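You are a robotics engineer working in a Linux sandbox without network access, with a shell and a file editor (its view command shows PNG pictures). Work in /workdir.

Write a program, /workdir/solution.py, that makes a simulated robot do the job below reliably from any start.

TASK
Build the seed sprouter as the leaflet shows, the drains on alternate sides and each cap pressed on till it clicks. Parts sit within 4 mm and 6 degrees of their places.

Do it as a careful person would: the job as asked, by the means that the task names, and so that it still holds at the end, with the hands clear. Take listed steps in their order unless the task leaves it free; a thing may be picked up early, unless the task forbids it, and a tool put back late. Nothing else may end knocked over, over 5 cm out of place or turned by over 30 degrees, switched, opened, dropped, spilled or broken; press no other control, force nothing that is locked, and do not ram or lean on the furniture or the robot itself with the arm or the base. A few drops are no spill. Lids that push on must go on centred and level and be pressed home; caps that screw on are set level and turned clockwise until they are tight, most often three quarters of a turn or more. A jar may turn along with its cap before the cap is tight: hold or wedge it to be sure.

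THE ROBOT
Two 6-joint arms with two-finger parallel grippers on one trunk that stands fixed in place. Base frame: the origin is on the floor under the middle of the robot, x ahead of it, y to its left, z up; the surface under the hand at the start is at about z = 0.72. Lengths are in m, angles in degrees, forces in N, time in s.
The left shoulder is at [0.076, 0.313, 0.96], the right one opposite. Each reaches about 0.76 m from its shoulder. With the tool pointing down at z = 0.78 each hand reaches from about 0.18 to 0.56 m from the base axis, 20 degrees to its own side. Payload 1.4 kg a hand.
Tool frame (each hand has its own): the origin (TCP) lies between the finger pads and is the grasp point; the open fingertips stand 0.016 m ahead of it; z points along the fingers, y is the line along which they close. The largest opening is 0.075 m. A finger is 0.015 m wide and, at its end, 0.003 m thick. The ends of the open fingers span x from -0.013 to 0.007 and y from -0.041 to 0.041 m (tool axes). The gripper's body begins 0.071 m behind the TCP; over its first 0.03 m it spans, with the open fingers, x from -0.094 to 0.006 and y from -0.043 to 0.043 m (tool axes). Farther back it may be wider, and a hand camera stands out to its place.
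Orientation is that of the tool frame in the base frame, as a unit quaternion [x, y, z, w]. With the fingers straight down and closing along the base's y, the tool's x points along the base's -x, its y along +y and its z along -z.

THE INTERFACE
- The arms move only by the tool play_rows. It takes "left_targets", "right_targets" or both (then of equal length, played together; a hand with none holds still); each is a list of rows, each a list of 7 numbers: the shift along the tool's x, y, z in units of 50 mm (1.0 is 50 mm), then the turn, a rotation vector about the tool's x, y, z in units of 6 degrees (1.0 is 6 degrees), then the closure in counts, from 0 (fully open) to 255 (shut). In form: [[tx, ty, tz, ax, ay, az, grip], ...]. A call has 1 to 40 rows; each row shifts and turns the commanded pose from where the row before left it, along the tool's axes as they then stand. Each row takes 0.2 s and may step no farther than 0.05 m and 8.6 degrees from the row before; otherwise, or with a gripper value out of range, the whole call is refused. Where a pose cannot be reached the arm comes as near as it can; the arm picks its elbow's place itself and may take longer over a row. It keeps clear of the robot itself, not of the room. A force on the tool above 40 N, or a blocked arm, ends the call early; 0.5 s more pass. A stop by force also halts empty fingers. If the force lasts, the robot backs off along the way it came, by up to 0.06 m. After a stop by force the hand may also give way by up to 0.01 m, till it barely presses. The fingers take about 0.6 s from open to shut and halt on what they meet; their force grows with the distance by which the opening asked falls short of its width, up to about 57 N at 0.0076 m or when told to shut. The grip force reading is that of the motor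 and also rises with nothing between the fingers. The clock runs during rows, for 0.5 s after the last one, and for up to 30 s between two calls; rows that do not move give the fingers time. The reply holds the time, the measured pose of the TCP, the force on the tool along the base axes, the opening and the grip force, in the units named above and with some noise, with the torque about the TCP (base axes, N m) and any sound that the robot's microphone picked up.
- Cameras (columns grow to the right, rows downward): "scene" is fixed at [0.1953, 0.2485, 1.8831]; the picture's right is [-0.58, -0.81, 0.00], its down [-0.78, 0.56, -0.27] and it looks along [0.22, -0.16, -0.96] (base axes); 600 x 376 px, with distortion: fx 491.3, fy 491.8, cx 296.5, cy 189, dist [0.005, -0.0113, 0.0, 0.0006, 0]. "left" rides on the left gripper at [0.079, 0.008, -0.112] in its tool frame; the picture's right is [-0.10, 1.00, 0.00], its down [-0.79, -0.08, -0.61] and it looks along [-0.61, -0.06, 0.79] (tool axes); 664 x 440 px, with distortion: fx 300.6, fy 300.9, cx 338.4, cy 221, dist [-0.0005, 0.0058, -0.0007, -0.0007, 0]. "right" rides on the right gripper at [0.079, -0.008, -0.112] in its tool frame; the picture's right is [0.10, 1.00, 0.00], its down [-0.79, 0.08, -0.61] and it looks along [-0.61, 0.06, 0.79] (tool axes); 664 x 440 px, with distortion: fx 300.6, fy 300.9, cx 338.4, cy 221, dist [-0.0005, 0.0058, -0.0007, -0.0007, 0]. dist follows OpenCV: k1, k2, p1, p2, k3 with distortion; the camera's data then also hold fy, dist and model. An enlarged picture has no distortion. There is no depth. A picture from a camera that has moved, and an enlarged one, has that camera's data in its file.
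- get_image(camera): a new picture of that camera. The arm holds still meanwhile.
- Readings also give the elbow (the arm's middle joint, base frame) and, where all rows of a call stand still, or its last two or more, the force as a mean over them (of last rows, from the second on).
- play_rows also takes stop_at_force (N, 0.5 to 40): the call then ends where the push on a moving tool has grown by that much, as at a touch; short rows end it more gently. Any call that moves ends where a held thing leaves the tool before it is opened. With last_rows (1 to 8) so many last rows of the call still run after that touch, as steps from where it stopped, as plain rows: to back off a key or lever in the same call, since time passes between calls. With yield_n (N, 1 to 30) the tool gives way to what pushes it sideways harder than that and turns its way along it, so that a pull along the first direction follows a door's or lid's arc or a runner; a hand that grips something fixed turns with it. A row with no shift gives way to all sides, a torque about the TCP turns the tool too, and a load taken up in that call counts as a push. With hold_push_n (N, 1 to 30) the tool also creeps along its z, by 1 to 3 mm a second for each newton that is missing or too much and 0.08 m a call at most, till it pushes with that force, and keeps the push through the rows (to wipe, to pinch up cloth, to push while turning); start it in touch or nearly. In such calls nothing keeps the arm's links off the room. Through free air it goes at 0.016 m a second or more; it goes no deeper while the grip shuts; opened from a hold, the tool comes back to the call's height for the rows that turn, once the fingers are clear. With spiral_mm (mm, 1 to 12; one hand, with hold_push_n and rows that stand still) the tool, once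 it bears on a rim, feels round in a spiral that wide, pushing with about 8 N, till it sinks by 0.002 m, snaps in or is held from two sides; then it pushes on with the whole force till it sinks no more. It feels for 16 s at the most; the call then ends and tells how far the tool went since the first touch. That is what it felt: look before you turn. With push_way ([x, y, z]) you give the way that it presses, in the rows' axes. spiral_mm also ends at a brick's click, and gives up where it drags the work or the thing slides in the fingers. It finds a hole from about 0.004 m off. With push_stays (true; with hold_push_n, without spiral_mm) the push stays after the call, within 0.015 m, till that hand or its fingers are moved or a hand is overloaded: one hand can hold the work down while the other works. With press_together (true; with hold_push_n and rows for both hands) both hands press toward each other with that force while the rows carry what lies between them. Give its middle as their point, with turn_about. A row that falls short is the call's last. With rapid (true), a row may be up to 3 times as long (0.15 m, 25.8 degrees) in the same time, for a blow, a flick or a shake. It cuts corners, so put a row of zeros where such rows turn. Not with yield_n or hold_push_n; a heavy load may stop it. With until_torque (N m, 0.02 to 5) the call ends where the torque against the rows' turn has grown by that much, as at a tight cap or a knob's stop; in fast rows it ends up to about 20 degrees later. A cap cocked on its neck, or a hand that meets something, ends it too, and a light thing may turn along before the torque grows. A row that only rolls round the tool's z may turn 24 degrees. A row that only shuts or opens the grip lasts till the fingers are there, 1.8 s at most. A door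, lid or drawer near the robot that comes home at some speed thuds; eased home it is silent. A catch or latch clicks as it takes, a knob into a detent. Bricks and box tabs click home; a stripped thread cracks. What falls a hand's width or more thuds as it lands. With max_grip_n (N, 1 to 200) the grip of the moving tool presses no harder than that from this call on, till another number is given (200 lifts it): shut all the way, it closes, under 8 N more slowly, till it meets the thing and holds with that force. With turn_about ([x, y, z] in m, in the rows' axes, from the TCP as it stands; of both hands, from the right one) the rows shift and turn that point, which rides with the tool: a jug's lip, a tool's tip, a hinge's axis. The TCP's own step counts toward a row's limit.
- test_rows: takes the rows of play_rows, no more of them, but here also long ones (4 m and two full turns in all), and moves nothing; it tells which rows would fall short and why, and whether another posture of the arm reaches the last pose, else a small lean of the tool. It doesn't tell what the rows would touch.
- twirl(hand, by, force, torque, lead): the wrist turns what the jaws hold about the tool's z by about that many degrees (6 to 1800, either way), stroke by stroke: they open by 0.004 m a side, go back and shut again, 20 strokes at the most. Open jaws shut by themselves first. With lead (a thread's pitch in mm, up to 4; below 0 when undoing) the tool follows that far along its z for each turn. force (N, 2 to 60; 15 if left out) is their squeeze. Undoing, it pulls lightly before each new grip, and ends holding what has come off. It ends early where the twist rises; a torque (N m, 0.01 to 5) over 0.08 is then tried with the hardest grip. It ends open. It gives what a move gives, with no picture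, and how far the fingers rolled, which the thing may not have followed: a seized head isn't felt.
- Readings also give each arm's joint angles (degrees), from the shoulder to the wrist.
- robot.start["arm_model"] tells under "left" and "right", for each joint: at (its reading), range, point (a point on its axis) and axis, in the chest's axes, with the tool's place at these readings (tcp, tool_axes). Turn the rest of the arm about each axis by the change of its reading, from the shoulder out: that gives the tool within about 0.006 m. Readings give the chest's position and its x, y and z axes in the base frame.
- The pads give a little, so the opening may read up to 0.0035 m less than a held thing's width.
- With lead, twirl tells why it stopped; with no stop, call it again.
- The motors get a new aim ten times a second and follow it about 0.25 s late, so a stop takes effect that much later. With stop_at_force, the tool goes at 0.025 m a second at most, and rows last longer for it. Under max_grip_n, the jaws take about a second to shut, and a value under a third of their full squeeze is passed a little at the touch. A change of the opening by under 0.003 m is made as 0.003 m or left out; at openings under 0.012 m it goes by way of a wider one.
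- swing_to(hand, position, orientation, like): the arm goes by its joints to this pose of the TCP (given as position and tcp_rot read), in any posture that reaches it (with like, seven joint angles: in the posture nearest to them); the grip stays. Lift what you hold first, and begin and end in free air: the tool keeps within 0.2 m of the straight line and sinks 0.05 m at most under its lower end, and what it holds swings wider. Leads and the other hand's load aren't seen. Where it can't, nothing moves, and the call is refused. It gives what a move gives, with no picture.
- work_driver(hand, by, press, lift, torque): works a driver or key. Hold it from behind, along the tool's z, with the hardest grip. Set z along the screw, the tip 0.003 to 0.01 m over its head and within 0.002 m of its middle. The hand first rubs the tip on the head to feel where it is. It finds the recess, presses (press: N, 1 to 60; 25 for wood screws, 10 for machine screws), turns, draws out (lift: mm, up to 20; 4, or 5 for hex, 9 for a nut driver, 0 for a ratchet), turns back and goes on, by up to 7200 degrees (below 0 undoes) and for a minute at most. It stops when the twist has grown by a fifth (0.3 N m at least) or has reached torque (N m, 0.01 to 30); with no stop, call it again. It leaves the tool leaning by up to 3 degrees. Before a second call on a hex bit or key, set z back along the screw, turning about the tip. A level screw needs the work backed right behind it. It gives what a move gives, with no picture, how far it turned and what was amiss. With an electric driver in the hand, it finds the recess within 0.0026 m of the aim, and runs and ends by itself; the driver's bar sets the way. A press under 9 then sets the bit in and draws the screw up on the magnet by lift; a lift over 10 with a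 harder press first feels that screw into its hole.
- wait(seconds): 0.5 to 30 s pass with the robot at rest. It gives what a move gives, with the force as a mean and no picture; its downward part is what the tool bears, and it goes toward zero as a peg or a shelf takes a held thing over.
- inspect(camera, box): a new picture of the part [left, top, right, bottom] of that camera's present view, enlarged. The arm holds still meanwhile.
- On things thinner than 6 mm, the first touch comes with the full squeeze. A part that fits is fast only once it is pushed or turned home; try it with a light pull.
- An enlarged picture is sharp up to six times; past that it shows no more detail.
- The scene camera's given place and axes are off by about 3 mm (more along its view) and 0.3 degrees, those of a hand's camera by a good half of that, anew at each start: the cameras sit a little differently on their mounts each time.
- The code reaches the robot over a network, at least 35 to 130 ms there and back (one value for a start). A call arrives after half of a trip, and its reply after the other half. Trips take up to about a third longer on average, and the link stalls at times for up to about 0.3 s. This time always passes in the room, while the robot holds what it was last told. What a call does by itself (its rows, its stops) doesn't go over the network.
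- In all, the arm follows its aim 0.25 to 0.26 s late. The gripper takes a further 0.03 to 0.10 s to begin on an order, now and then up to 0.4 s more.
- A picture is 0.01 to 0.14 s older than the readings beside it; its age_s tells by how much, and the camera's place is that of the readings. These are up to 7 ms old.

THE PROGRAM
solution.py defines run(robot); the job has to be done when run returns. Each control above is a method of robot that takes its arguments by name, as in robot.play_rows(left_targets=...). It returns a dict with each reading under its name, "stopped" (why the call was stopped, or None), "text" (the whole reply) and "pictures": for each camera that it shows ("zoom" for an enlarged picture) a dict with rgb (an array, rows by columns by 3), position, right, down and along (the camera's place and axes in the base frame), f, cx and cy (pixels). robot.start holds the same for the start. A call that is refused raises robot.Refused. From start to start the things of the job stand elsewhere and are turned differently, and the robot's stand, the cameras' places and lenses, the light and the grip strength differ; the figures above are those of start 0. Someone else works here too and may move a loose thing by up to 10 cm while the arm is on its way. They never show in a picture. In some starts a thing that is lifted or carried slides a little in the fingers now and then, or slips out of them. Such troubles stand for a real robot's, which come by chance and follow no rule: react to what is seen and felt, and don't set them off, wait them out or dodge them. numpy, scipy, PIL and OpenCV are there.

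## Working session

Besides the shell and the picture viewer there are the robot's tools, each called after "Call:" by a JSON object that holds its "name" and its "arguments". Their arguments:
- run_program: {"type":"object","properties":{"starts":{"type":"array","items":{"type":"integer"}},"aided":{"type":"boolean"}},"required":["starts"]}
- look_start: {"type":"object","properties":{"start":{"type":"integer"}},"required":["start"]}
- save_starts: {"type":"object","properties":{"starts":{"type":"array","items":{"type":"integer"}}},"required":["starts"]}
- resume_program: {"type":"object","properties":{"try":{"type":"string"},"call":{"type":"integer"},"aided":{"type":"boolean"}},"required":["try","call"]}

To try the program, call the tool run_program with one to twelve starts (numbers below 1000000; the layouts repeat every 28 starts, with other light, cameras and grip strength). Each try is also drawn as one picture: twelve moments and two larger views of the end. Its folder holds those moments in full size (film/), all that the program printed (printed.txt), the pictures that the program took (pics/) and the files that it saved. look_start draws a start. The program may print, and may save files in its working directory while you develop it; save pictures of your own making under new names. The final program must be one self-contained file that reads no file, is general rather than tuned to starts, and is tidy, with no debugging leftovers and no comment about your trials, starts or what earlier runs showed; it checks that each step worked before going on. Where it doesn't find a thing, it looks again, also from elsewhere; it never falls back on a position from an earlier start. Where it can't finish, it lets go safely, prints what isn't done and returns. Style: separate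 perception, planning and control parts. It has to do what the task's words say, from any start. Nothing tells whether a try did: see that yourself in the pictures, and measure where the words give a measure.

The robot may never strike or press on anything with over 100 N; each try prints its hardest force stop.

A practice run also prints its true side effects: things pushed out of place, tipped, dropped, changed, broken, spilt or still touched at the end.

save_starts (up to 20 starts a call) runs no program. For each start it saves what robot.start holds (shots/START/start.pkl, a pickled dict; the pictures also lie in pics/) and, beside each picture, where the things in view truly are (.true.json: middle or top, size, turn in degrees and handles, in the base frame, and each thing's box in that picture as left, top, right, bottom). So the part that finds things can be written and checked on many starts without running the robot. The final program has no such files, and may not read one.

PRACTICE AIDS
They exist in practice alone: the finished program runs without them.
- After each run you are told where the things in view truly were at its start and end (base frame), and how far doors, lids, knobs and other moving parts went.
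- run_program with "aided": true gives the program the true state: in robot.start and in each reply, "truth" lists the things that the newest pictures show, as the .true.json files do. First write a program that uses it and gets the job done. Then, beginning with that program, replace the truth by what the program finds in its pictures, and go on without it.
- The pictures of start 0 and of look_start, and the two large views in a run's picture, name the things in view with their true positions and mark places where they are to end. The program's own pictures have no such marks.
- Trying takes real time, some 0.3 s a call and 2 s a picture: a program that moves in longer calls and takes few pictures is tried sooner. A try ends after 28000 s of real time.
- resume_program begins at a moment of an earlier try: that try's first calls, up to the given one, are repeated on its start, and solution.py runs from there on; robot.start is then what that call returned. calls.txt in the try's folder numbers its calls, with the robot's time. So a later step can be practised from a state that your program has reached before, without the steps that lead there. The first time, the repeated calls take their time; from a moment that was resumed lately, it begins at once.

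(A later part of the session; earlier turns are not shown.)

```bash
cd /workdir && cat dev/p7_job.py
```

```text
# Poses to look from: swing toward the arm's own side, distance from its axis, height and lean.
VIEWPOINTS = {"left": ((-42, 0.25, 1.0, 3), (-12, 0.23, 1.01, 0), (22, 0.22, 1.01, 0), (14, 0.40, 1.0, 15), (-12, 0.42, 1.0, 15),
                       (-35, 0.42, 1.0, 15)),
              "right": ((-40, 0.25, 1.0, 3), (-28, 0.42, 1.0, 15), (0, 0.42, 1.0, 15), (-5, 0.23, 1.01, 0))}
PARKED = (10, 0.23, 0.99, 10)
KIT = [DISH, SEED_TRAY, SEED_TRAY, SEED_TRAY, WATER_TRAY, LID, holder_shape(HOLDER_SLOTS), VENT_CAP] + [SIPHON_CAP] * 4


def viewpoint(hand, swing, distance, z, lean):
    heading = ARMS[hand].side * swing * DEG
    return tool_pose(np.r_[ARMS[hand].base[:2] + distance * rot_z(heading)[:2, 0], z], heading, lean * DEG)


class Scout:
    """Moves the cameras about to find the kit's parts, and to find them again when they are gone."""

    def __init__(self, world, eyes, planner, motion):
        self.world, self.eyes, self.planner, self.motion = world, eyes, planner, motion
        self.missing, self.fallen = list(KIT), False
        self.last_loss = np.array([0.5, 0.0, TABLE])
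        self.dice = np.random.default_rng(0)

    def park(self, hand):
        self.motion.travel(hand, viewpoint(hand, *PARKED))

    def scan(self, camera, wanted=None):
        for shape in self.eyes.scan(camera, wanted or self.missing, self.fallen):
            self.missing.remove(shape)
        self.fallen &= bool(self.missing)
        self.planner.mark_ground()

    def scan_from(self, hand, view):
        try:
            self.park(other_hand(hand))
            self.motion.grip(hand, 0.0)
            self.motion.travel(hand, viewpoint(hand, *view))
        except Mishap as mishap:
            print(mishap)
        self.scan(hand)

    def survey(self):
        """Looks over the whole table. The dish, as the scene camera sees it, gives the hands' cameras a first bearing."""
        for hand in HANDS:
            self.motion.grip(hand, 0.0)
            self.park(hand)
        if DISH in self.missing:
            self.scan("scene", [DISH])
        for hand in HANDS:
            for view in VIEWPOINTS[hand]:
                self.scan_from(hand, view)
        self.park("right")
        for part in self.world.parts:
            if part.shape in (DISH, *TRAYS):
                self.eyes.look("scene", part)

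    def search(self):
        """Looks for what is missing: from where the cameras are, from the viewpoints, and from near them."""
        def remoteness(choice):
            camera = self.world.lens[choice[0]].moved(viewpoint(choice[0], *choice[1]) @ self.world.mount(choice[0]))
            return length(camera.project(self.last_loss) - camera.centre) + 1000 * length(camera.eye - self.last_loss)

        for camera in HANDS + ("scene",):
            if self.missing:
                self.scan(camera)
        choices = sorted(((hand, view) for hand in HANDS for view in VIEWPOINTS[hand] if not self.world.held(hand)), key=remoteness)
        for stray in (0, 1):
            for hand, view in choices:
                if self.missing:
                    self.scan_from(hand, view + stray * self.dice.uniform(-1, 1, 4) * (14, 0.04, 0.0, 6))
            if self.missing:
                self.fallen = True
                self.scan("scene")

    def forget(self, part):
        """Counts the part as missing. Unless it stood on the table and can't topple, it may now lie any way round."""
        self.last_loss = (self.world.frame(part)[:3, 3] + part.picked_at) / 2 if part.hand else part.frame[:3, 3]
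        self.fallen |= bool(part.hand) or part.shape in CAPS or self.last_loss[2] > TABLE + 3 * MM or tilt_of(part.frame) > 2 * DEG
        self.world.parts.remove(part)
        self.missing.append(kind_of(part.shape))

    def find_stack(self, camera, top):
        """Looks for the stack, which is not where it was."""
        if not any(self.eyes.follow(eye, top) for eye in (camera, "scene", other_hand(camera))) and not top.built:
            self.forget(top)

    def check_around(self, hand, place, without):
        """Makes sure that the loose parts near a place, where the hand is about to go down, are still where they were."""
        for part in self.world.loose():
            if part is not without and length((part.frame[:3, 3] - place)[:2]) < 0.17 + part.shape.size[1] / 2:
                looks = []
                for camera in (hand, "scene", other_hand(hand)):
                    if True not in looks and self.eyes.in_view(camera, part):
                        looks.append(self.eyes.look(camera, part, nudge(part), self.eyes.SURE))
                if False in looks and True not in looks:
                    self.forget(part)
                    raise Mishap(f"the {part.shape.name} has been moved")


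class Handler:
    """Takes, drags, sets down and fits single parts, and checks each move in pictures."""

    def __init__(self, world, eyes, planner, motion, scout):
        self.world, self.eyes, self.planner, self.motion, self.scout = world, eyes, planner, motion, scout
        self.wary = True

    def approach(self, part, hand, grasp, heights):
        """Comes down to the grasp by these heights, measuring the part at each."""
        def above(height):
            return shifted(self.world.frame(part) @ grasp, height * UP)

        self.motion.travel(hand, above(heights[0]))
        for height in heights:
            within, first = 1.5 * MM + 0.07 * height, height == heights[0]
            if height < 20 * MM and self.world.vagueness(hand, part) > 4 * MM:
                self.give_up(part, f"the {part.shape.name} cannot be made out")
            for _ in range(3):
                self.motion.settle(hand, above(height), within)
                there = self.eyes.look(hand, part, nudge(part), self.eyes.SURE if first else 0.5)
                if there is False:
                    self.give_up(part, f"the {part.shape.name} is not where it was")
                if size_of(step_between(self.world.tool(hand), above(height))) < within:
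                    break
            if first and self.wary:
                self.scout.check_around(hand, above(0.0)[:3, 3], there and part)

    def give_up(self, part, reason):
        """Stops reaching for a part, which then has to be found anew unless the other hand has it."""
        if not part.hand:
            self.scout.forget(part)
        raise Mishap(reason)

    def touch_down(self, part, hand, grasp, beyond):
        """Comes down to a grasp, and aims so far beyond it that the fingertips bear lightly on something."""
        self.approach(part, hand, grasp, (PICK_HEIGHTS[-1], 25 * MM, 6 * MM))
        self.motion.inch(hand, ((part.frame @ grasp - self.world.tool(hand))[2, 3] - beyond) * UP)

    def take(self, source, carry):
        """Takes the part that the source offers, from where it stands or from the other hand, and gives it."""
        world, motion, hand, grasps = self.world, self.motion, carry.hand, grasps_of(source.shape)
        part, giver = source.part, source.part.hand
        if not giver:
            self.scout.park(other_hand(hand))
        motion.grip(hand, grasps.approach)
        if source.shape is FLAT_DIVIDER:
            self.touch_down(part, hand, carry.grasp, 6.5 * MM)
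        else:
            self.approach(part, hand, source.offset @ carry.grasp, PICK_HEIGHTS[::-1])
        motion.grip(hand, 0.0)
        if not self.holds(hand, source.shape):
            motion.grip(hand, grasps.approach)
            self.give_up(part, f"the fingers missed the {source.shape.name}")
        if source.rest:
            part.shape, part = source.rest, world.add(source.shape, part.frame @ source.offset, spread(MM, DEG))
        else:
            part.shape, part.frame = source.shape, part.frame @ source.offset
        world.pinch(part, hand, carry.grasp)
        if source.shape is FLAT_DIVIDER:
            world.loosen(part, slide(part))
        if giver:
            motion.grip(giver, grasps_of(FLAT_DIVIDER).approach)
            motion.back_off(giver, 50 * MM)
        motion.lift(hand, PICK_HEIGHTS[-1])
        self.see_held(hand, part)
        return part

    def pass_over(self, part, seat):
        """Turns a divider that was picked up flat onto its edge, and takes it with the other hand. Tells whether there was a way."""
        meeting = self.planner.meeting(part, seat)
        if meeting:
            tool, source, carry = meeting
            self.scout.park(carry.hand)
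            self.motion.travel(part.hand, tool)
            self.see_held(part.hand, part)
            self.take(source, carry)
        return bool(meeting)

    def drag(self, part, carry):
        """Draws the part over the table with the tips of the shut fingers."""
        motion, hand = self.motion, carry.hand
        self.scout.park(other_hand(hand))
        motion.grip(hand, 0.0)
        self.touch_down(part, hand, carry.grasp, 3.5 * MM)
        start = self.world.read[hand]
        motion.push(hand, [start], 3.0)
        motion.push(hand, [shifted(start, share * (carry.seat.frame - part.frame)[:3, 3]) for share in np.linspace(0, 1.1, 6)], 3.0)
        motion.lift(hand, PICK_HEIGHTS[-1])
        self.scout.forget(part)

    def holds(self, hand, shape):
        opening = self.world.opening[hand]
        return opening > 0.8 * MM and abs(opening - grasps_of(shape).width) < 3.6 * MM

    def see_held(self, camera, part):
        """Measures a held part, which may have slid a little or far. Tells what a look tells."""
        self.feel_held(part)
        seen = self.eyes.look(camera, part, slide(part))
        return self.eyes.look(camera, part, slide(part, 2.5)) if seen is False else seen

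    def feel_held(self, part):
        if not self.holds(part.hand, part.shape):
            raise Mishap(f"the {part.shape.name} slipped out")

    def miss(self, part, seat, height=0.0):
        """The step from this height over the seat to where the part is."""
        step = step_between(shifted(seat.frame, height * UP), self.world.frame(part))
        step[5] *= bool(part.shape.period)
        return step

    def proud(self, part, seat):
        """How far the highest corner of the part stands over where it should be."""
        return (apply(self.world.frame(part), part.shape.corners) - apply(seat.frame, part.shape.corners))[:, 2].max()

    def bring(self, part, seat, height, within):
        self.motion.settle(part.hand, shifted(seat.frame, height * UP) @ inverse(part.frame), within)

    def lower(self, part, seat):
        """Lowers the part till something bears it. A cap goes in short steps, so that it presses little if it catches."""
        stride, give = (2.5 * MM, 2.8 * MM) if part.shape in CAPS else (5 * MM, 4 * MM)
        for _ in range(14):
            left = self.miss(part, seat)[2]
            if left < -5 * MM or self.motion.lag(part.hand) > (1.2 * MM if left < 2 * MM else give):
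                break
            self.motion.inch(part.hand, -min(stride, max(left + 0.5 * MM, 2 * MM)) * UP)

    def plumb(self, hand, base, watcher):
        """By the cap that the hand holds, draws the layers within their play till the top one is over the dish."""
        dish = next(part for part in self.world.parts if part.shape is DISH)
        for _ in range(6):
            self.world.loosen(base, on_table(base.shape, 1.5 * MM, 0.5 * DEG))
            if not self.eyes.look(watcher, base, nudge(base)):
                return
            offset = (dish.frame - base.frame)[:3, 3] * (1, 1, 0)
            if length(offset) < 1.2 * MM:
                return
            self.motion.inch(hand, offset * min(1.0, 3 * MM / length(offset)))

    def watch(self, part, base, watcher):
        """Measures the held part against its base, and makes sure that both are as expected."""
        self.feel_held(part)
        seen = there = None
        if part.shape not in (LID, *TRAYS) or watcher not in HANDS:
            there = self.eyes.look(part.hand, base, nudge(base))
        if part.shape not in CAPS:
            seen, there = self.eyes.compare(watcher, part, base)
        if there is False:
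            self.check_base(base, watcher)
        if not seen and self.see_held(watcher, part) is False and watcher in HANDS and not self.see_held(part.hand, part):
            self.world.loosen(part, slide(part))
            raise Mishap(f"the {part.shape.name} is not seen in the fingers as expected")

    def check_base(self, base, watcher):
        if self.eyes.look(watcher, base, nudge(base)) is False and watcher in HANDS:
            self.scout.find_stack(watcher, base)
            raise Mishap(f"the {base.shape.name} is not where it was")

    def press(self, hand):
        """Presses straight down, harder and harder, till a click is heard or the push is as hard as a cap can need."""
        line = self.world.read[hand]
        for force in np.arange(6.0, 35.0, 3.5):
            line = shifted(line, (self.world.read[hand] - line)[2, 3] * UP)
            if not self.motion.clicked and self.world.force[hand][2] < 31:
                self.motion.push(hand, [line], force)
        self.motion.push(hand, [line], 0.0)

    def let_go(self, part, seat):
        hand = part.hand
        self.world.hand_over(part, None)
        self.motion.grip(hand, grasps_of(part.shape).release)
        self.world.loosen(part, spread(MM, DEG))
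        self.motion.lift(hand, seat.heights[-1])

    def carry_over(self, part, seat):
        """Carries the held part to where its way down to the seat begins."""
        self.scout.park(other_hand(part.hand))
        self.motion.travel(part.hand, shifted(seat.frame, seat.entry * UP) @ inverse(part.frame))
        self.see_held(part.hand, part)

    def set_down(self, part, seat):
        hand = part.hand
        self.carry_over(part, seat)
        if self.wary:
            self.scout.check_around(hand, seat.frame[:3, 3], part)
        self.bring(part, seat, seat.gates[0], 1.5 * MM)
        self.lower(part, seat)
        self.let_go(part, seat)
        self.world.reset(part, levelled(part.frame, TABLE), nudge(part))
        if toppled(seat.frame) or self.eyes.look(hand, part) is False:
            self.scout.forget(part)

    def post_watcher(self, part, seat):
        """Sets the free hand where its camera sees the seat. Gives the camera that is to watch."""
        watcher = other_hand(part.hand)
        lookout = self.planner.lookout(watcher, part, seat)
        if lookout is None:
            self.scout.park(watcher)
            return "scene"
        self.motion.grip(watcher, 0.0)
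        self.motion.travel(watcher, lookout)
        return watcher

    def align(self, part, seat, watcher, stops):
        """Leads the part down by these stops (height and leeway), measuring it against the base at each."""
        for height, within in stops:
            for grace in (0, 0, 0.3, 0.6, 1, 1, 1):
                self.bring(part, seat, height, 0.7 * within)
                self.watch(part, seat.base, watcher)
                if size_of(self.miss(part, seat, height), part.shape.size[1] / 2) < within + grace * MM:
                    break
            else:
                raise Mishap(f"the {part.shape.name} does not line up")

    def insert(self, part, seat, watcher):
        """Lowers the part into its seat. Where it catches, it is lifted and lined up anew."""
        stops = [(seat.entry, 5 * MM), (seat.gates[0] + 10 * MM, 2 * MM)]
        for _ in range(3):
            self.align(part, seat, watcher, stops + [(gate, 0.7 * MM) for gate in seat.gates])
            self.motion.clicked, stops = False, []
            self.lower(part, seat)
            if part.shape in CAPS:
                self.see_held(watcher, part)
            else:
                self.watch(part, seat.base, watcher)
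            if self.proud(part, seat) < 4 * MM or self.motion.clicked:
                return
            self.motion.lift(part.hand, seat.gates[0])
            self.world.loosen(part, slide(part, 0.4))
            self.world.loosen(seat.base, on_table(seat.base.shape, 1.5 * MM, DEG))
            self.check_base(seat.base, watcher)
        raise Mishap(f"the {part.shape.name} does not go in")

    def install(self, part, seat):
        """Fits the held part onto its seat, and checks that it sits there."""
        hand, base = part.hand, seat.base
        self.carry_over(part, seat)
        watcher = self.post_watcher(part, seat)
        self.check_base(base, watcher)
        self.insert(part, seat, watcher)
        if part.shape in CAPS:
            self.press(hand)
        fast = part.shape in CAPS and self.motion.clicked
        if fast and watcher in HANDS:
            self.plumb(hand, base, watcher)
        self.let_go(part, seat)
        self.eyes.look(watcher, base, nudge(base))
        if fast:
            self.world.reset(part, seat.frame, spread(0.5 * MM, 0.5 * DEG))
        else:
            self.check_seating(part, seat, (watcher, hand))

    def check_seating(self, part, seat, cameras):
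        """Measures a part that was let go. A divider's place along its length and its lean count less: walls and ribs bound them."""
        for slack in (spread(2 * MM, 2 * DEG), spread(7 * MM, 7 * DEG)):
            if any([self.eyes.look(camera, part, slack) for camera in cameras]):
                break
        else:
            self.scout.forget(part)
            raise Mishap(f"the {part.shape.name} is not on its seat")
        if part.shape in CAPS:
            raise Mishap(f"the {part.shape.name} has not clicked")
        miss = axes_of(seat.frame).T @ self.miss(part, seat) * ((1, 0.3, 1, 1, 0.5, 1) if part.shape is DIVIDER else 1)
        if length(miss[:2]) > 2.8 * MM or self.proud(part, seat) > 3 * MM or length(miss[3:]) > 4.5 * DEG:
            raise Mishap(f"the {part.shape.name} does not sit right")


# The leaflet's steps: the part, and for a tray the side of its drain (degrees from straight ahead).
LEAFLET = [(SEED_TRAY, -90), (DIVIDER, None), (SIPHON_CAP, None), (SEED_TRAY, 90), (DIVIDER, None), (SIPHON_CAP, None),
           (SEED_TRAY, -90), (DIVIDER, None), (SIPHON_CAP, None), (WATER_TRAY, 90), (SIPHON_CAP, None),
           (LID, None), (VENT_CAP, None)]


class Job:
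    """Works through the leaflet, with several attempts at each step."""

    ATTEMPTS, DRAGS = 14, 7
    PATIENCE = 2700.0

    def __init__(self, robot):
        self.world = World(robot.start)
        self.eyes, self.planner = Eyes(robot, self.world), Planner(self.world)
        self.motion = Motion(robot, self.world, self.planner)
        self.scout = Scout(self.world, self.eyes, self.planner, self.motion)
        self.handler = Handler(self.world, self.eyes, self.planner, self.motion, self.scout)
        self.stack, self.drags, self.shunted = [], 0, []

    def load(self):
        return next((part for part in self.world.parts if part.hand), None)

    def top(self):
        """The part that the next one goes on."""
        if not self.stack and not self.world.loose(DISH):
            raise Mishap("the dish is not found")
        return (self.stack or self.world.loose(DISH))[-1]

    def clear_way(self, part):
        """Brings the part nearer, or turns it up, if it is out of reach or would be once the sprouter has grown."""
        later = [(TOWER, levelled(self.top().frame, TABLE))]
        if part.shape in (DISH, DIVIDER, *HOLDERS) or self.planner.within_reach(part.shape, part.frame, later):
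            return
        if carry := self.planner.rescue(part, later):
            self.handler.set_down(self.handler.take(Source(part), carry), carry.seat)
        elif part.shape in DRAG_STANCES and self.drags < self.DRAGS and (carry := self.planner.drag(part, later)):
            self.drags += 1
            self.handler.drag(part, carry)
        if carry or self.make_room(part.frame[:3, 3], 0.14):
            self.scout.search()

    def make_room(self, place, radius):
        """Moves the nearest loose tray or lid away from a place where it may bar or hide a part. Tells whether it did."""
        later = [(TOWER, levelled(self.top().frame, TABLE))]
        distances = {part: length((part.frame[:3, 3] - place)[:2]) for part in self.world.loose() if part.shape in (LID, *TRAYS)}
        for part in sorted(distances, key=distances.get):
            if 0 < distances[part] < radius and self.shunted.count(part.shape) < 2:
                self.shunted.append(part.shape)
                if carry := self.planner.rescue(part, later, [(part.shape, part.frame), (SIPHON_CAP, upright(*place[:2], TABLE))]):
                    self.handler.set_down(self.handler.take(Source(part), carry), carry.seat)
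                    return True
        return False

    def attempt(self, shape, side):
        """Brings a step of the leaflet nearer to its end. Tells whether it is done."""
        self.scout.search()
        if not self.load():
            if self.scout.fallen and self.make_room(self.scout.last_loss, 0.2):
                self.scout.search()
            for part in self.world.loose():
                if part in self.world.parts and (self.planner.setbacks < 4 or kind_of(part.shape) is shape):
                    self.clear_way(part)
        part, goal = self.load(), seat_on(self.top(), shape, side)
        if part:
            seat = None if self.planner.setbacks % 4 == 3 and part.shape is not DIVIDER else goal
        else:
            source, carry = self.planner.fetch(shape, goal)
            if not carry:
                for part in self.world.loose(shape):
                    self.make_room(part.frame[:3, 3], 0.18)
                raise Mishap(f"no {shape.name} is within reach")
            part, seat = self.handler.take(source, carry), carry.seat
        if seat and part.shape is FLAT_DIVIDER and shape is DIVIDER and self.handler.pass_over(part, goal):
            seat = goal
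        seat = seat and part.shape is shape and self.planner.placing(part, [seat])
        if seat and seat.base:
            self.handler.install(part, seat)
            seat.base.built = part.built = True
            self.stack += [part] * (shape in (LID, *TRAYS))
            return True
        self.put_away(part, seat)
        return False

    def put_away(self, part, seat=None):
        """Sets the held part down on the table."""
        seat = seat or self.planner.resting(part)
        if not seat:
            raise Mishap(f"there is no free place for the {part.shape.name}")
        self.handler.set_down(part, seat)

    def recover(self):
        """Notes what has left the fingers, and gets the hands clear."""
        for hand in HANDS:
            part = self.world.held(hand)
            if part and not self.handler.holds(hand, part.shape):
                self.scout.forget(part)
            if self.planner.clearance(hand) < 15 * MM:
                self.motion.lift(hand, 55 * MM)

    def persist(self, action, attempts, until=np.inf):
        """Repeats an action, recovering from mishaps, till it tells that it is done or the time is up. Tells whether it did."""
        troubled, setbacks = False, 0
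        for _ in range(attempts):
            if self.world.time > until:
                break
            self.handler.wary = setbacks < attempts // 2
            self.planner.reconsider(setbacks)
            try:
                if troubled:
                    self.recover()
                troubled = False
                if action():
                    return True
            except Mishap as mishap:
                print(mishap)
                troubled, setbacks = True, setbacks + 1
        return False

    def finish(self):
        """Sets down what is still held, and takes both hands away."""
        if self.load():
            self.put_away(self.load())
        for hand in HANDS:
            self.scout.park(hand)
        return True

    def run(self):
        self.persist(lambda: self.scout.survey() or True, 2)
        for index, (shape, side) in enumerate(LEAFLET):
            if not self.persist(lambda: self.attempt(shape, side), self.ATTEMPTS, self.PATIENCE):
                print("Not done:", ", ".join(shape.name for shape, _ in LEAFLET[index:]))
                break
        else:
            print("The sprouter is built.")
        self.persist(lambda: self.recover() or self.finish(), 3)


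def run(robot):
    Job(robot).run()
```

```bash
cd /workdir && cat dev/p5_plan.py
```

```text
# ======================================================================================
# Planning
# ======================================================================================

PICK_HEIGHTS = np.array([0, 30, 70]) * MM
DEAREST = 14.0
# Leans and rolls at which the rubber of the fingertips, and not their hard shell, bears on a level face.
DRAG_STANCES = {shape: [(lean, roll) for lean in leans for roll in (-110, -90, 90, 110)]
                for shapes, leans in (((LID, FLAT_DIVIDER), (30, 38, 45, 52)), (CAPS, (54, 58))) for shape in shapes}
# Grasps that cost this much hold by the very tips, and serve only to bring a part nearer or to turn it up.
FRAIL = 5.0
# Tilts (degrees) at which a toppled cap may be set down: it rights itself from the first ones, and lies after the others.
CAP_TILTS = (0, 14, 28, 90, 115, 180)


def raised(frame, heights):
    """The frame, or array of frames, at each of these heights over its place."""
    return np.stack([shifted(frame, height * UP) for height in heights])


def pads_at(point, heading, lean):
    """The tool pose that has the middle of the pads at this point (mm and degrees)."""
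    return tool_pose(np.array(point) * MM, heading * DEG, lean * DEG) @ pose(None, -PADS)


def catches(tools, opening, bodies):
    """Whether, at each of these poses, one of the bodies lies between the fingers."""
    jaws = np.array([(0, y, z * MM) for y in np.arange(-opening / 2, opening / 2, 2 * MM) for z in (0, 8, 15)])
    return gaps(apply(tools, jaws), bodies, table=False).min(-1) < 0


def tips_at(point, heading, lean, roll):
    """The tool pose that has the lowest place of the shut fingertips at this point (lean and roll in degrees)."""
    tool = tool_pose(point, heading, lean * DEG) @ pose(rot_z(roll * DEG))
    heights = FINGERTIPS @ tool[2, :3]
    return tool @ pose(None, -FINGERTIPS[heights < heights.min() + 1.5 * MM].mean(0))


class Grasps:
    """The ways to hold a shape. Tools holds poses in the part's frame, by grasp and by turn of symmetry."""

    def __init__(self, shape, width, ways):
        self.width = width * MM
        self.approach, self.release = self.width + 15 * MM, max(self.width + 8 * MM, 14 * MM)
        self.turns = np.array([pose(rot_z(turn)) for turn in np.arange(0, 359 * DEG, shape.period or 15 * DEG)])
        self.tools = self.turns[None] @ np.array([tool for tool, _ in ways])[:, None]
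        self.costs = np.array([cost for _, cost in ways])


@functools.lru_cache(maxsize=None)
def grasps_of(shape):
    leans = (0, 10, 20, 30, 38, 45, 49, 52, 55)
    if shape in TRAYS:
        stances = ((0, 30), (10, 30), (20, 30), (30, 30), (36, 31), (40, 33), (43, 35), (47, 35))
        return Grasps(shape, 3, [(pose(rot_z(side * DEG)) @ pads_at((offset, 63.5, height), heading, lean),
                                  (lean / 40) ** 2 + (offset / 45) ** 2)
                                 for side in (0, 90, 180, 270) for heading in (0, 180)
                                 for offset in (-45, -38, -22, 0, 22, 38, 45) for lean, height in stances])
    if shape is DIVIDER:
        return Grasps(shape, 3, [(pads_at((0, offset, 17), 90, lean), (lean / 35) ** 2 + (offset / 25) ** 2)
                                 for offset in range(-33, 34, 11) for lean in leans])
    if shape is FLAT_DIVIDER:
        return Grasps(shape, 22, [(tips_at((0, offset * MM, 3 * MM), 90 * DEG, lean, 0), (lean / 25) ** 2 + ((abs(offset) - 36) / 25) ** 2)
                                  for offset in range(-48, 49, 12) for lean in leans[:5]])
    if shape is LID:
        return Grasps(shape, 32, [(pads_at((0, 0, 24.5), heading, lean), (lean / 45) ** 2)
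                                  for heading in range(0, 90, 10) for lean in leans + (58,)])
    height = 15 if shape is SIPHON_CAP else 13
    ways = [(pads_at((0, 0, height), 0, lean), (lean / 30) ** 2) for lean in leans]
    ways += [(pads_at((-short, 0, height + 1), 0, lean), FRAIL + short / 3) for short in (2.5, 5) for lean in (53, 55, 56.5)]
    ways += [(tool_pose(shape.middle, 0, lean * DEG) @ pose(None, (0, 0, -11.5 * MM)), FRAIL + 2) for lean in range(-180, 180, 10)]
    return Grasps(shape, shape.size[0] / MM, ways)


class Seat:
    """Where a part is to go: a pose on a base part, or on the table when there is no base.

    Gates are the heights over the seat just before the part meets an edge that it has to pass, from
    the top down. At the entry's height it is free.
    """

    def __init__(self, base, offset, gates, entry):
        self.base, self.offset, self.gates, self.entry = base, offset, gates, entry
        self.heights = np.array([0.0, gates[-1], entry, max(entry, 45 * MM)])

    @property
    def frame(self):
        return self.base.frame @ self.offset if self.base else self.offset

    def turned(self, turn):
        return Seat(self.base, self.offset @ turn, self.gates, self.entry)


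def table_seat(frame):
    return Seat(None, frame, [6 * MM], PICK_HEIGHTS[-1])


def seat_on(base, shape, side):
    """The seat of a shape on this base. For a tray, side is the bearing of its drain in degrees."""
    if shape is DIVIDER:
        return Seat(base, upright(0, 0, FLOOR * MM), [35 * MM, 25.5 * MM], 60 * MM)
    if shape is SIPHON_CAP:
        return Seat(base, upright(DRAIN * MM, 0, FLOOR * MM), [16 * MM], 55 * MM)
    if shape is VENT_CAP:
        return Seat(base, upright(0, 0, 30 * MM), [13.5 * MM], 38 * MM)
    turn = 0 if side is None else 90 * round(wrap(side * DEG - yaw_of(base.frame)) / (90 * DEG))
    return Seat(base, upright(0, 0, base.shape.size[2] - FOOT * MM, turn * DEG), [11 * MM], 35 * MM)


class Source:
    """Where a part can be had: a known part itself, or a divider at an offset from it. The rest is what stays behind."""

    def __init__(self, part, offset=None, rest=None):
        self.part, self.rest = part, rest
        self.shape, self.offset = (part.shape, pose()) if offset is None else (DIVIDER, offset)


class Carry:
    """One hand takes a part with a grasp (the tool in the part's frame) and brings it to a seat."""

    def __init__(self, cost, hand, grasp, seat):
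        self.cost, self.hand, self.grasp, self.seat = cost, hand, grasp, seat


class Planner:
    """Chooses grasps, lookouts and routes. It keeps the arms over the ground that the parts stood on."""

    def __init__(self, world):
        self.world = world
        self.ground = np.array([(x, y) for x in (-0.2, 0.3) for y in (-0.45, 0.45)])
        self.fence = None
        self.reconsider(0)

    def reconsider(self, setbacks):
        """After setbacks, postures get extra costs at random, so that other ones are tried."""
        self.setbacks, self.whim = setbacks, np.random.default_rng(setbacks).normal(0, 2, 6)

    def mark_ground(self):
        """Adds the parts' present places to the ground that is known to be free of tall things."""
        self.ground = np.vstack([self.ground] + [apply(part.frame, part.shape.corners)[:, :2] for part in self.world.loose()])
        self.fence = ConvexHull(self.ground).equations

    def overhang(self, points):
        """How far beyond the known ground the points are."""
        if self.fence is None:
            return np.zeros(points.shape[:-1])
        return (points[..., :2] @ self.fence[:, :2].T + self.fence[:, 2]).max(-1)

    def cloud(self, hand, joints, opening, load=None, stride=1):
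        """For each posture the points that cover arm, gripper and load, and the room each needs."""
        points, room = (values[::stride] for values in gripper_cloud(round(opening, 3)))
        if load:
            outline = apply(load.frame, load.shape.points[load.shape.kinds != RING][::3])
            points, room = np.vstack([points, outline]), np.r_[room, np.zeros(len(outline))]
        balls, points = self.world.links_at(hand, joints), apply(self.world.tools_at(hand, joints), points)
        return np.concatenate([points, balls], 1), np.r_[room, np.full(balls.shape[1], LINK_RADIUS)]

    def arm_gaps(self, hand, joints):
        """A function that gives the distance of points from this arm in any of these postures."""
        points, room = self.cloud(hand, joints, self.world.opening[hand], self.world.held(hand), stride=3)
        trees = [(cKDTree(points[:, chosen].reshape(-1, 3)), radius)
                 for chosen, radius in ((room < LINK_RADIUS, 8 * MM), (room >= LINK_RADIUS, 1.4 * LINK_RADIUS))]
        return lambda places: np.min([tree.query(places, distance_upper_bound=0.22)[0] - radius for tree, radius in trees], 0)

    def clearance(self, hand):
        """How far the arm and its load are from the table and the parts."""
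        world, load = self.world, self.world.held(hand)
        points, room = self.cloud(hand, world.joints(hand)[None], world.opening[hand], load, stride=3)
        return (gaps(points, world.bodies(without=[load])) - room).min()

    def strain(self, hand, tools, heights=(0.0,)):
        """The cost of the postures for each tool pose raised by these heights; infinite out of reach."""
        joints = self.world.joints_for(hand, raised(tools, heights))
        slack = ARMS[hand].slack(joints).min(0) / DEG
        cost = 2 * np.maximum(1 - slack / 22, 0) ** 2 + (joints[0, ..., 5] / 2.2) ** 2 + (joints[0, ..., 4] / 1.2) ** 2
        cost += 0.4 * min(self.setbacks, 3) * (1 + np.sin(joints[0] @ self.whim))
        return np.where(slack > 2, cost, np.inf)

    def risk(self, hand, tool, heights, opening, bodies, least=1.2 * MM):
        """The cost of how near the hand comes to things on its way straight down to this pose. It may graze the table."""
        points, room = self.cloud(hand, self.world.joints_for(hand, raised(tool, heights)), opening)
        gap, floor = (gaps(points, bodies + [(STAND, pose())], table=False) - room).min(), (points[..., 2] - room).min() - TABLE
        beyond = max((self.overhang(points) + room).max() - 10 * MM, 0)
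        if gap < least or floor < -MM or beyond > 70 * MM:
            return np.inf
        return 4 * math.exp(-min(gap, floor) / (3 * MM)) + (beyond / (30 * MM)) ** 2

    def _safest(self, hand, tools, strains, heights, opening, bodies, bound):
        """Of these tool poses the one of least strain and risk, as cost and index."""
        best = (np.inf, None)
        for index in np.argsort(strains):
            if strains[index] >= min(bound, best[0]):
                break
            best = min(best, (strains[index] + self.risk(hand, tools[index], heights, opening, bodies), index), key=lambda pair: pair[0])
        return best

    def carry(self, shape, start, seat, bodies, bound=np.inf, hands=HANDS):
        """The best single carry from start to the seat, or None. Bodies are the other parts."""
        grasps, best = grasps_of(shape), None
        picks, places = start @ grasps.tools, seat.frame @ grasps.tools
        for hand in hands:
            taking, leaving = self.strain(hand, picks, PICK_HEIGHTS), self.strain(hand, places, seat.heights)
            least = np.where(bool(seat.base) & (grasps.costs >= FRAIL), np.inf, grasps.costs + taking.min(1) + leaving.min(1))
            for way in np.argsort(least):
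                if least[way] >= bound:
                    break
                cost, pick = self._safest(hand, picks[way], np.where(catches(picks[way], grasps.approach, bodies), np.inf, taking[way]),
                                          PICK_HEIGHTS, grasps.approach, bodies + [(shape, start)], bound - least[way] + taking[way].min())
                if pick is None or cost == np.inf:
                    continue
                cost += grasps.costs[way]
                more, place = self._safest(hand, places[way], leaving[way], seat.heights, grasps.release,
                                           bodies + [(shape, seat.frame)], bound - cost)
                if cost + more < bound:
                    bound = cost + more
                    best = Carry(bound, hand, grasps.tools[way, pick], seat.turned(grasps.turns[place] @ grasps.turns[pick].T))
        return best

    def placing(self, part, seats):
        """Of these seats, turned in any way that suits the held part, the one that its hand reaches best; or None."""
        grasps, bodies = grasps_of(part.shape), self.world.bodies(without=[part])
        seats = [seat.turned(turn) for seat in seats for turn in grasps.turns]
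        tools = [seat.frame @ inverse(part.frame) for seat in seats]
        strains = [self.strain(part.hand, tool, seat.heights) for seat, tool in zip(seats, tools)]
        best, bound = None, np.inf
        for index in np.argsort(strains):
            if strains[index] >= bound:
                break
            cost = strains[index] + self.risk(part.hand, tools[index], seats[index].heights, grasps.release, bodies, -2 * MM)
            if cost < bound:
                best, bound = seats[index], cost
        return best

    def rests(self, shape, near, bodies, tilt=0):
        """Seats on free places of the table. A tilt (degrees) is toward an arm or away from it."""
        seats = []
        for x, y, _ in self.free_spots(shape, near, bodies):
            bearing = math.atan2(y - math.copysign(ARMS["left"].base[1], y), x - ARMS["left"].base[0])
            for yaw in (bearing, bearing + math.pi) if tilt else np.arange(0, shape.period or DEG, 45 * DEG):
                seats.append(table_seat(rested(shape, rot_z(yaw) @ rot_y(tilt * DEG), (x, y, TABLE))))
        return seats

    def resting(self, part):
        """The best place on the table for a held part, as upright as it can be; or None."""
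        bodies, near = self.world.bodies(without=[part]), self.world.frame(part)[:3, 3]
        seats = (self.placing(part, self.rests(part.shape, near, bodies, tilt)) for tilt in CAP_TILTS if part.shape in CAPS or not tilt)
        return next(filter(None, seats), None)

    def free_spots(self, shape, near, bodies):
        """A few places on the table, well within reach, with room for the part whichever way it is turned."""
        grid = np.array([(x, y, TABLE + 15 * MM) for x in np.arange(0.28, 0.64, 0.02) for y in np.arange(-0.4, 0.56, 0.02)])
        radius = length(shape.size[:2]) / 2
        room = np.min([other.distance(apply(inverse(frame), grid)) - (45 * MM if other in (DISH, *CAPS) else 30 * MM)
                       for other, frame in bodies], 0)
        grid = grid[(room > radius - 15 * MM * (shape not in CAPS)) & (self.overhang(grid) < -radius)]
        reach = np.min([np.linalg.norm(grid[:, :2] - arm.base[:2], axis=1) for arm in ARMS.values()], 0)
        spots = []
        for spot in grid[np.argsort(np.abs(reach - 0.38) + 0.2 * np.linalg.norm(grid - near, axis=1))]:
            if len(spots) < 4 and all(length(spot - other) > 0.09 for other in spots):
                spots.append(spot)
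        return spots

    def relay(self, shape, start, seat, bodies, bound=np.inf):
        """The first carry of the best way that sets the part down on the table once, or None."""
        best, detour = None, 2.5
        for rest in self.rests(shape, start[:3, 3], bodies):
            second = self.carry(shape, rest.frame, seat, bodies, bound - detour)
            first = second and self.carry(shape, start, rest, bodies, bound - detour - second.cost)
            if first:
                first.cost = bound = first.cost + second.cost + detour
                best = first
        return best

    def sources(self, shape):
        """Where a part of this shape can be had. One that was left badly seated on the stack comes first."""
        found = [Source(part) for part in self.world.loose(shape)]
        if shape is DIVIDER and not found:
            found = [Source(part, upright(slot * MM, 0, 8 * MM), holder_shape(tuple(other for other in part.shape.slots if other != slot)))
                     for part in self.world.loose() if part.shape in HOLDERS for slot in part.shape.slots]
        return [source for source in found if source.part.frame[2, 3] > TABLE + 25 * MM] or found

    def fetch(self, shape, seat):
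        """The best source for the seat, and the carry that takes the part there or to a halfway rest; or twice None."""
        for part in self.world.loose(FLAT_DIVIDER) if shape is DIVIDER else ():
            if carry := self.rescue(part, []):
                return Source(part), carry
        best, bound = (None, None), DEAREST
        for plan in (self.carry,) if shape is DIVIDER else (self.carry, self.relay):
            for source in self.sources(shape):
                bodies = self.world.bodies(without=[source.part]) + [(source.rest, source.part.frame)] * bool(source.rest)
                carry = plan(shape, source.part.frame @ source.offset, seat, bodies, bound)
                if carry:
                    best, bound = (source, carry), carry.cost
        return best

    def within_reach(self, shape, frame, bodies):
        """Whether a hand could take a part that stands there, among these bodies."""
        grasps = grasps_of(shape)
        picks = (frame @ grasps.tools[grasps.costs < FRAIL]).reshape(-1, 4, 4)
        bodies = bodies + [(shape, frame)]
        for hand in HANDS:
            strains = self.strain(hand, picks, PICK_HEIGHTS)
            if any(self.risk(hand, picks[index], PICK_HEIGHTS, grasps.approach, bodies) < 3
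                   for index in np.argsort(strains)[:np.isfinite(strains).sum()]):
                return True
        return False

    def rescue(self, part, later, shunned=()):
        """The best carry of the part to a place on the table where the later bodies won't bar it, clear of the shunned ones; or None."""
        bodies, best = self.world.bodies(without=[part]), None
        for tilt in CAP_TILTS[:-1] if toppled(part.frame) else (0,):
            for rest in () if best else self.rests(part.shape, part.frame[:3, 3], bodies + list(shunned), tilt):
                if self.within_reach(part.shape, levelled(rest.frame, TABLE), later):
                    best = self.carry(part.shape, part.frame, rest, bodies, best.cost if best else DEAREST + 2 * FRAIL) or best
        return best

    def meeting(self, part, seat):
        """How a divider that is held by its edges gets into the other hand by its faces, and so to the seat.

        Gives the pose of the giving tool, and the source and the carry of the taking one; or None.
        """
        world, giver, taker = self.world, part.hand, other_hand(part.hand)
        offers = [(upright(x, y, z, yaw * DEG), edge) for x in (0.3, 0.38, 0.46) for y in (-0.1, 0.0, 0.1) for z in (0.9, 0.97)
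                  for yaw in range(0, 360, 30) for edge in ON_EDGE]
        tools = np.array([frame @ inverse(part.frame @ edge) for frame, edge in offers])
        strains, bodies = self.strain(giver, tools), world.bodies(without=[part])
        best, bound = None, DEAREST
        for index in np.argsort(strains)[:60]:
            (frame, edge), tool = offers[index], tools[index]
            cost = strains[index] + self.risk(giver, tool, (0.0,), world.opening[giver], bodies, 30 * MM)
            carry = cost < bound and self.carry(DIVIDER, frame, seat, bodies + [gripper_body(tool, world.opening[giver])], bound - cost, [taker])
            if carry:
                points, room = self.cloud(taker, world.joints_for(taker, raised(frame @ carry.grasp, PICK_HEIGHTS)), 0.0, stride=4)
                between = self.arm_gaps(giver, world.joints_for(giver, tool[None]))(points) - 1.4 * room
                cost += carry.cost + 6 * max(1 - between[:, room > 0].min() / (60 * MM), 0) ** 2
                if cost < bound:
                    best, bound = (tool, Source(part, edge), carry), cost
        return best

    def drag(self, part, later):
        """The best way to draw a part within reach by pressing on it with the fingertips, as a carry; or None."""
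        bodies, best, bound = self.world.bodies(without=[part]), None, DEAREST
        outline = apply(part.frame, part.shape.points)
        for hand, aside, distance in itertools.product(HANDS, (0, -25, 25, -50, 50), (45 * MM, 70 * MM, 95 * MM)):
            bearing = math.atan2(*(part.frame[:3, 3] - ARMS[hand].base)[1::-1])
            way = -rot_z(bearing + aside * DEG)[:, 0]
            end = shifted(part.frame, distance * way)
            room = gaps(outline + np.linspace(0.2, 1.1, 10)[:, None, None] * distance * way, bodies, table=False).min()
            spot = part.frame[:3, 3] + part.shape.size[2] * UP - 4 * MM * way
            if part.shape is LID:
                corners = apply(part.frame, [(x * 46 * MM, y * 46 * MM, FLOOR * MM) for x in (-1, 1) for y in (-1, 1)])
                spot = corners[np.argmax(corners @ way)]
            tools = np.array([tips_at(spot, bearing, lean, roll) for lean, roll in DRAG_STANCES[part.shape]])
            costs = self.strain(hand, tools, PICK_HEIGHTS) + [(lean / 40) ** 2 for lean, _ in DRAG_STANCES[part.shape]]
            costs += (aside / 40) ** 2 + distance / (50 * MM) + 4 * math.exp(-room / (10 * MM))
            if room > min(4 * MM, gaps(outline, bodies, table=False).min()) and costs.min() < bound and self.within_reach(part.shape, shifted(end, -10 * MM * way), later):
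                for tool, cost in zip(tools[costs < bound], costs[costs < bound]):
                    cost += max(self.risk(hand, shifted(tool, share * distance * way), PICK_HEIGHTS, 0.0, bodies) for share in (0, 0.5, 1))
                    if cost < bound:
                        best, bound = Carry(cost, hand, inverse(part.frame) @ tool, table_seat(end)), cost
        return best

    def lookout(self, hand, part, seat):
        """A pose from which this hand's camera watches the other hand bring the part to its seat, or None."""
        world, worker = self.world, part.hand
        frames = raised(seat.frame, seat.heights)
        tools = frames @ inverse(part.frame)
        apart = self.arm_gaps(worker, np.vstack([world.joints_for(worker, tools), world.joints(worker)]))
        target = frames[1, :3, 3] + part.shape.middle / 2
        bearing = math.atan2(*(target - ARMS[hand].base)[1::-1])
        along = (tools[1] @ world.mount(worker))[:3, 3] - target
        along = math.atan2(along[1], along[0])
        poses, costs = [], []
        for side, slope, distance, turn, above in itertools.product(range(-75, 76, 15), (32, 42, 52, 62), (0.23, 0.28, 0.33, 0.39),
                                                                    (-26, 0, 26), (10, 22)):
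            heading = bearing + side * DEG
            tool = tool_pose(target, heading + turn * DEG, (52 - slope + above) * DEG)
            sight = rot_z(heading) @ rot_y(slope * DEG)[:, 0]
            poses.append(shifted(tool, -distance * sight - tool[:3, :3] @ world.mount(hand)[:3, 3]))
            costs.append(8 * (distance - 0.23) + ((slope - 46) / 22) ** 2 + math.cos(heading - along) ** 2 * (part.shape not in TRAYS))
        poses = np.array(poses)
        costs = np.array(costs) + self.strain(hand, poses)
        bodies, best, bound = world.bodies(without=[part]), None, np.inf
        for index in np.argsort(costs):
            if costs[index] >= bound:
                break
            points, room = self.cloud(hand, world.joints_for(hand, poses[index][None]), 0.0, stride=4)
            between = (apart(points) - 1.4 * room).min()
            if between < 18 * MM or (self.overhang(points) + room).max() > 30 * MM \
                    or (gaps(points, bodies + [(STAND, pose())]) - room).min() < 35 * MM:
                continue
            view = world.mask(world.lens[hand].moved(poses[index] @ world.mount(hand)), {hand: poses[index], worker: tools[1]})
            cost = costs[index] + 4 * (1 - shown_share(view, part.shape, frames[1], bodies))
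            cost += 3 * (1 - shown_share(view, seat.base.shape, seat.base.frame))
            cost += (3 + 3 * self.setbacks) * max(1 - between / (70 * MM), 0) ** 2
            if cost < bound and self.route(hand, poses[index]) is not None:
                best, bound = poses[index], cost
        return best

    def route(self, hand, tool):
        """Readings that lead the tool, with what it holds, through free air to this pose; or None."""
        world, arm, other = self.world, ARMS[hand], other_hand(hand)
        load, start, goal = world.held(hand), world.joints(hand), world.joints_for(hand, tool)
        bodies = world.bodies(without=[load, world.held(other)]) + [(STAND, pose())]
        apart = self.arm_gaps(other, world.joints(other)[None])

        def leg(first, last):
            return np.linspace(first, last, 2 + int(np.abs(last - first).max() / (3 * DEG)))

        def measure(joints):
            points, room = self.cloud(hand, joints, world.opening[hand], load, stride=4)
            gap = np.minimum(gaps(points, bodies), apart(points) - 5 * MM) - room
            return gap.min(), (self.overhang(points) + room).max()

        def lack(first, last):
            gap, beyond = measure(leg(first, last))
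            return max(least - gap, 0.3 * (beyond - most), 0.0)

        def detours(joints):
            vias = [joints] + [np.clip(joints + np.array([0, back, fold, -back - fold, 0, 0]) * DEG, arm.LOW + 3 * DEG, arm.HIGH - 3 * DEG)
                               for back in (-7, -15, -26, -40, -58) for fold in (-15, 0, 15, 35)]
            return [(via, lack(joints, via)) for via in vias]

        if measure(goal[None])[0] < 0:
            return None
        ends = measure(np.stack([start, goal]))
        least, most = min(25 * MM, ends[0] - 2 * MM), max(ends[1], 0) + 12 * MM
        best, bound = None, 1.0 + (least - min(6 * MM, least)) / (5 * MM) * 3
        ways = [(length(a - start) + length(b - a) + length(goal - b) - length(goal - start), max(lack_a, lack_b), a, b)
                for (a, lack_a), (b, lack_b) in itertools.product(detours(start), detours(goal))] if lack(start, goal) else [(0, 0, start, goal)]
        bound += 2
        for extra, lacking, a, b in sorted(ways, key=lambda way: way[0] + 600 * way[1]):
            if extra + 600 * lacking >= bound:
                break
            cost = extra + 600 * max(lacking, lack(a, b))
            if cost < bound:
                best, bound = np.vstack([leg(start, a), leg(a, b), leg(b, goal)]), cost
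        return None if best is None else arm.chain(best)[0]
```

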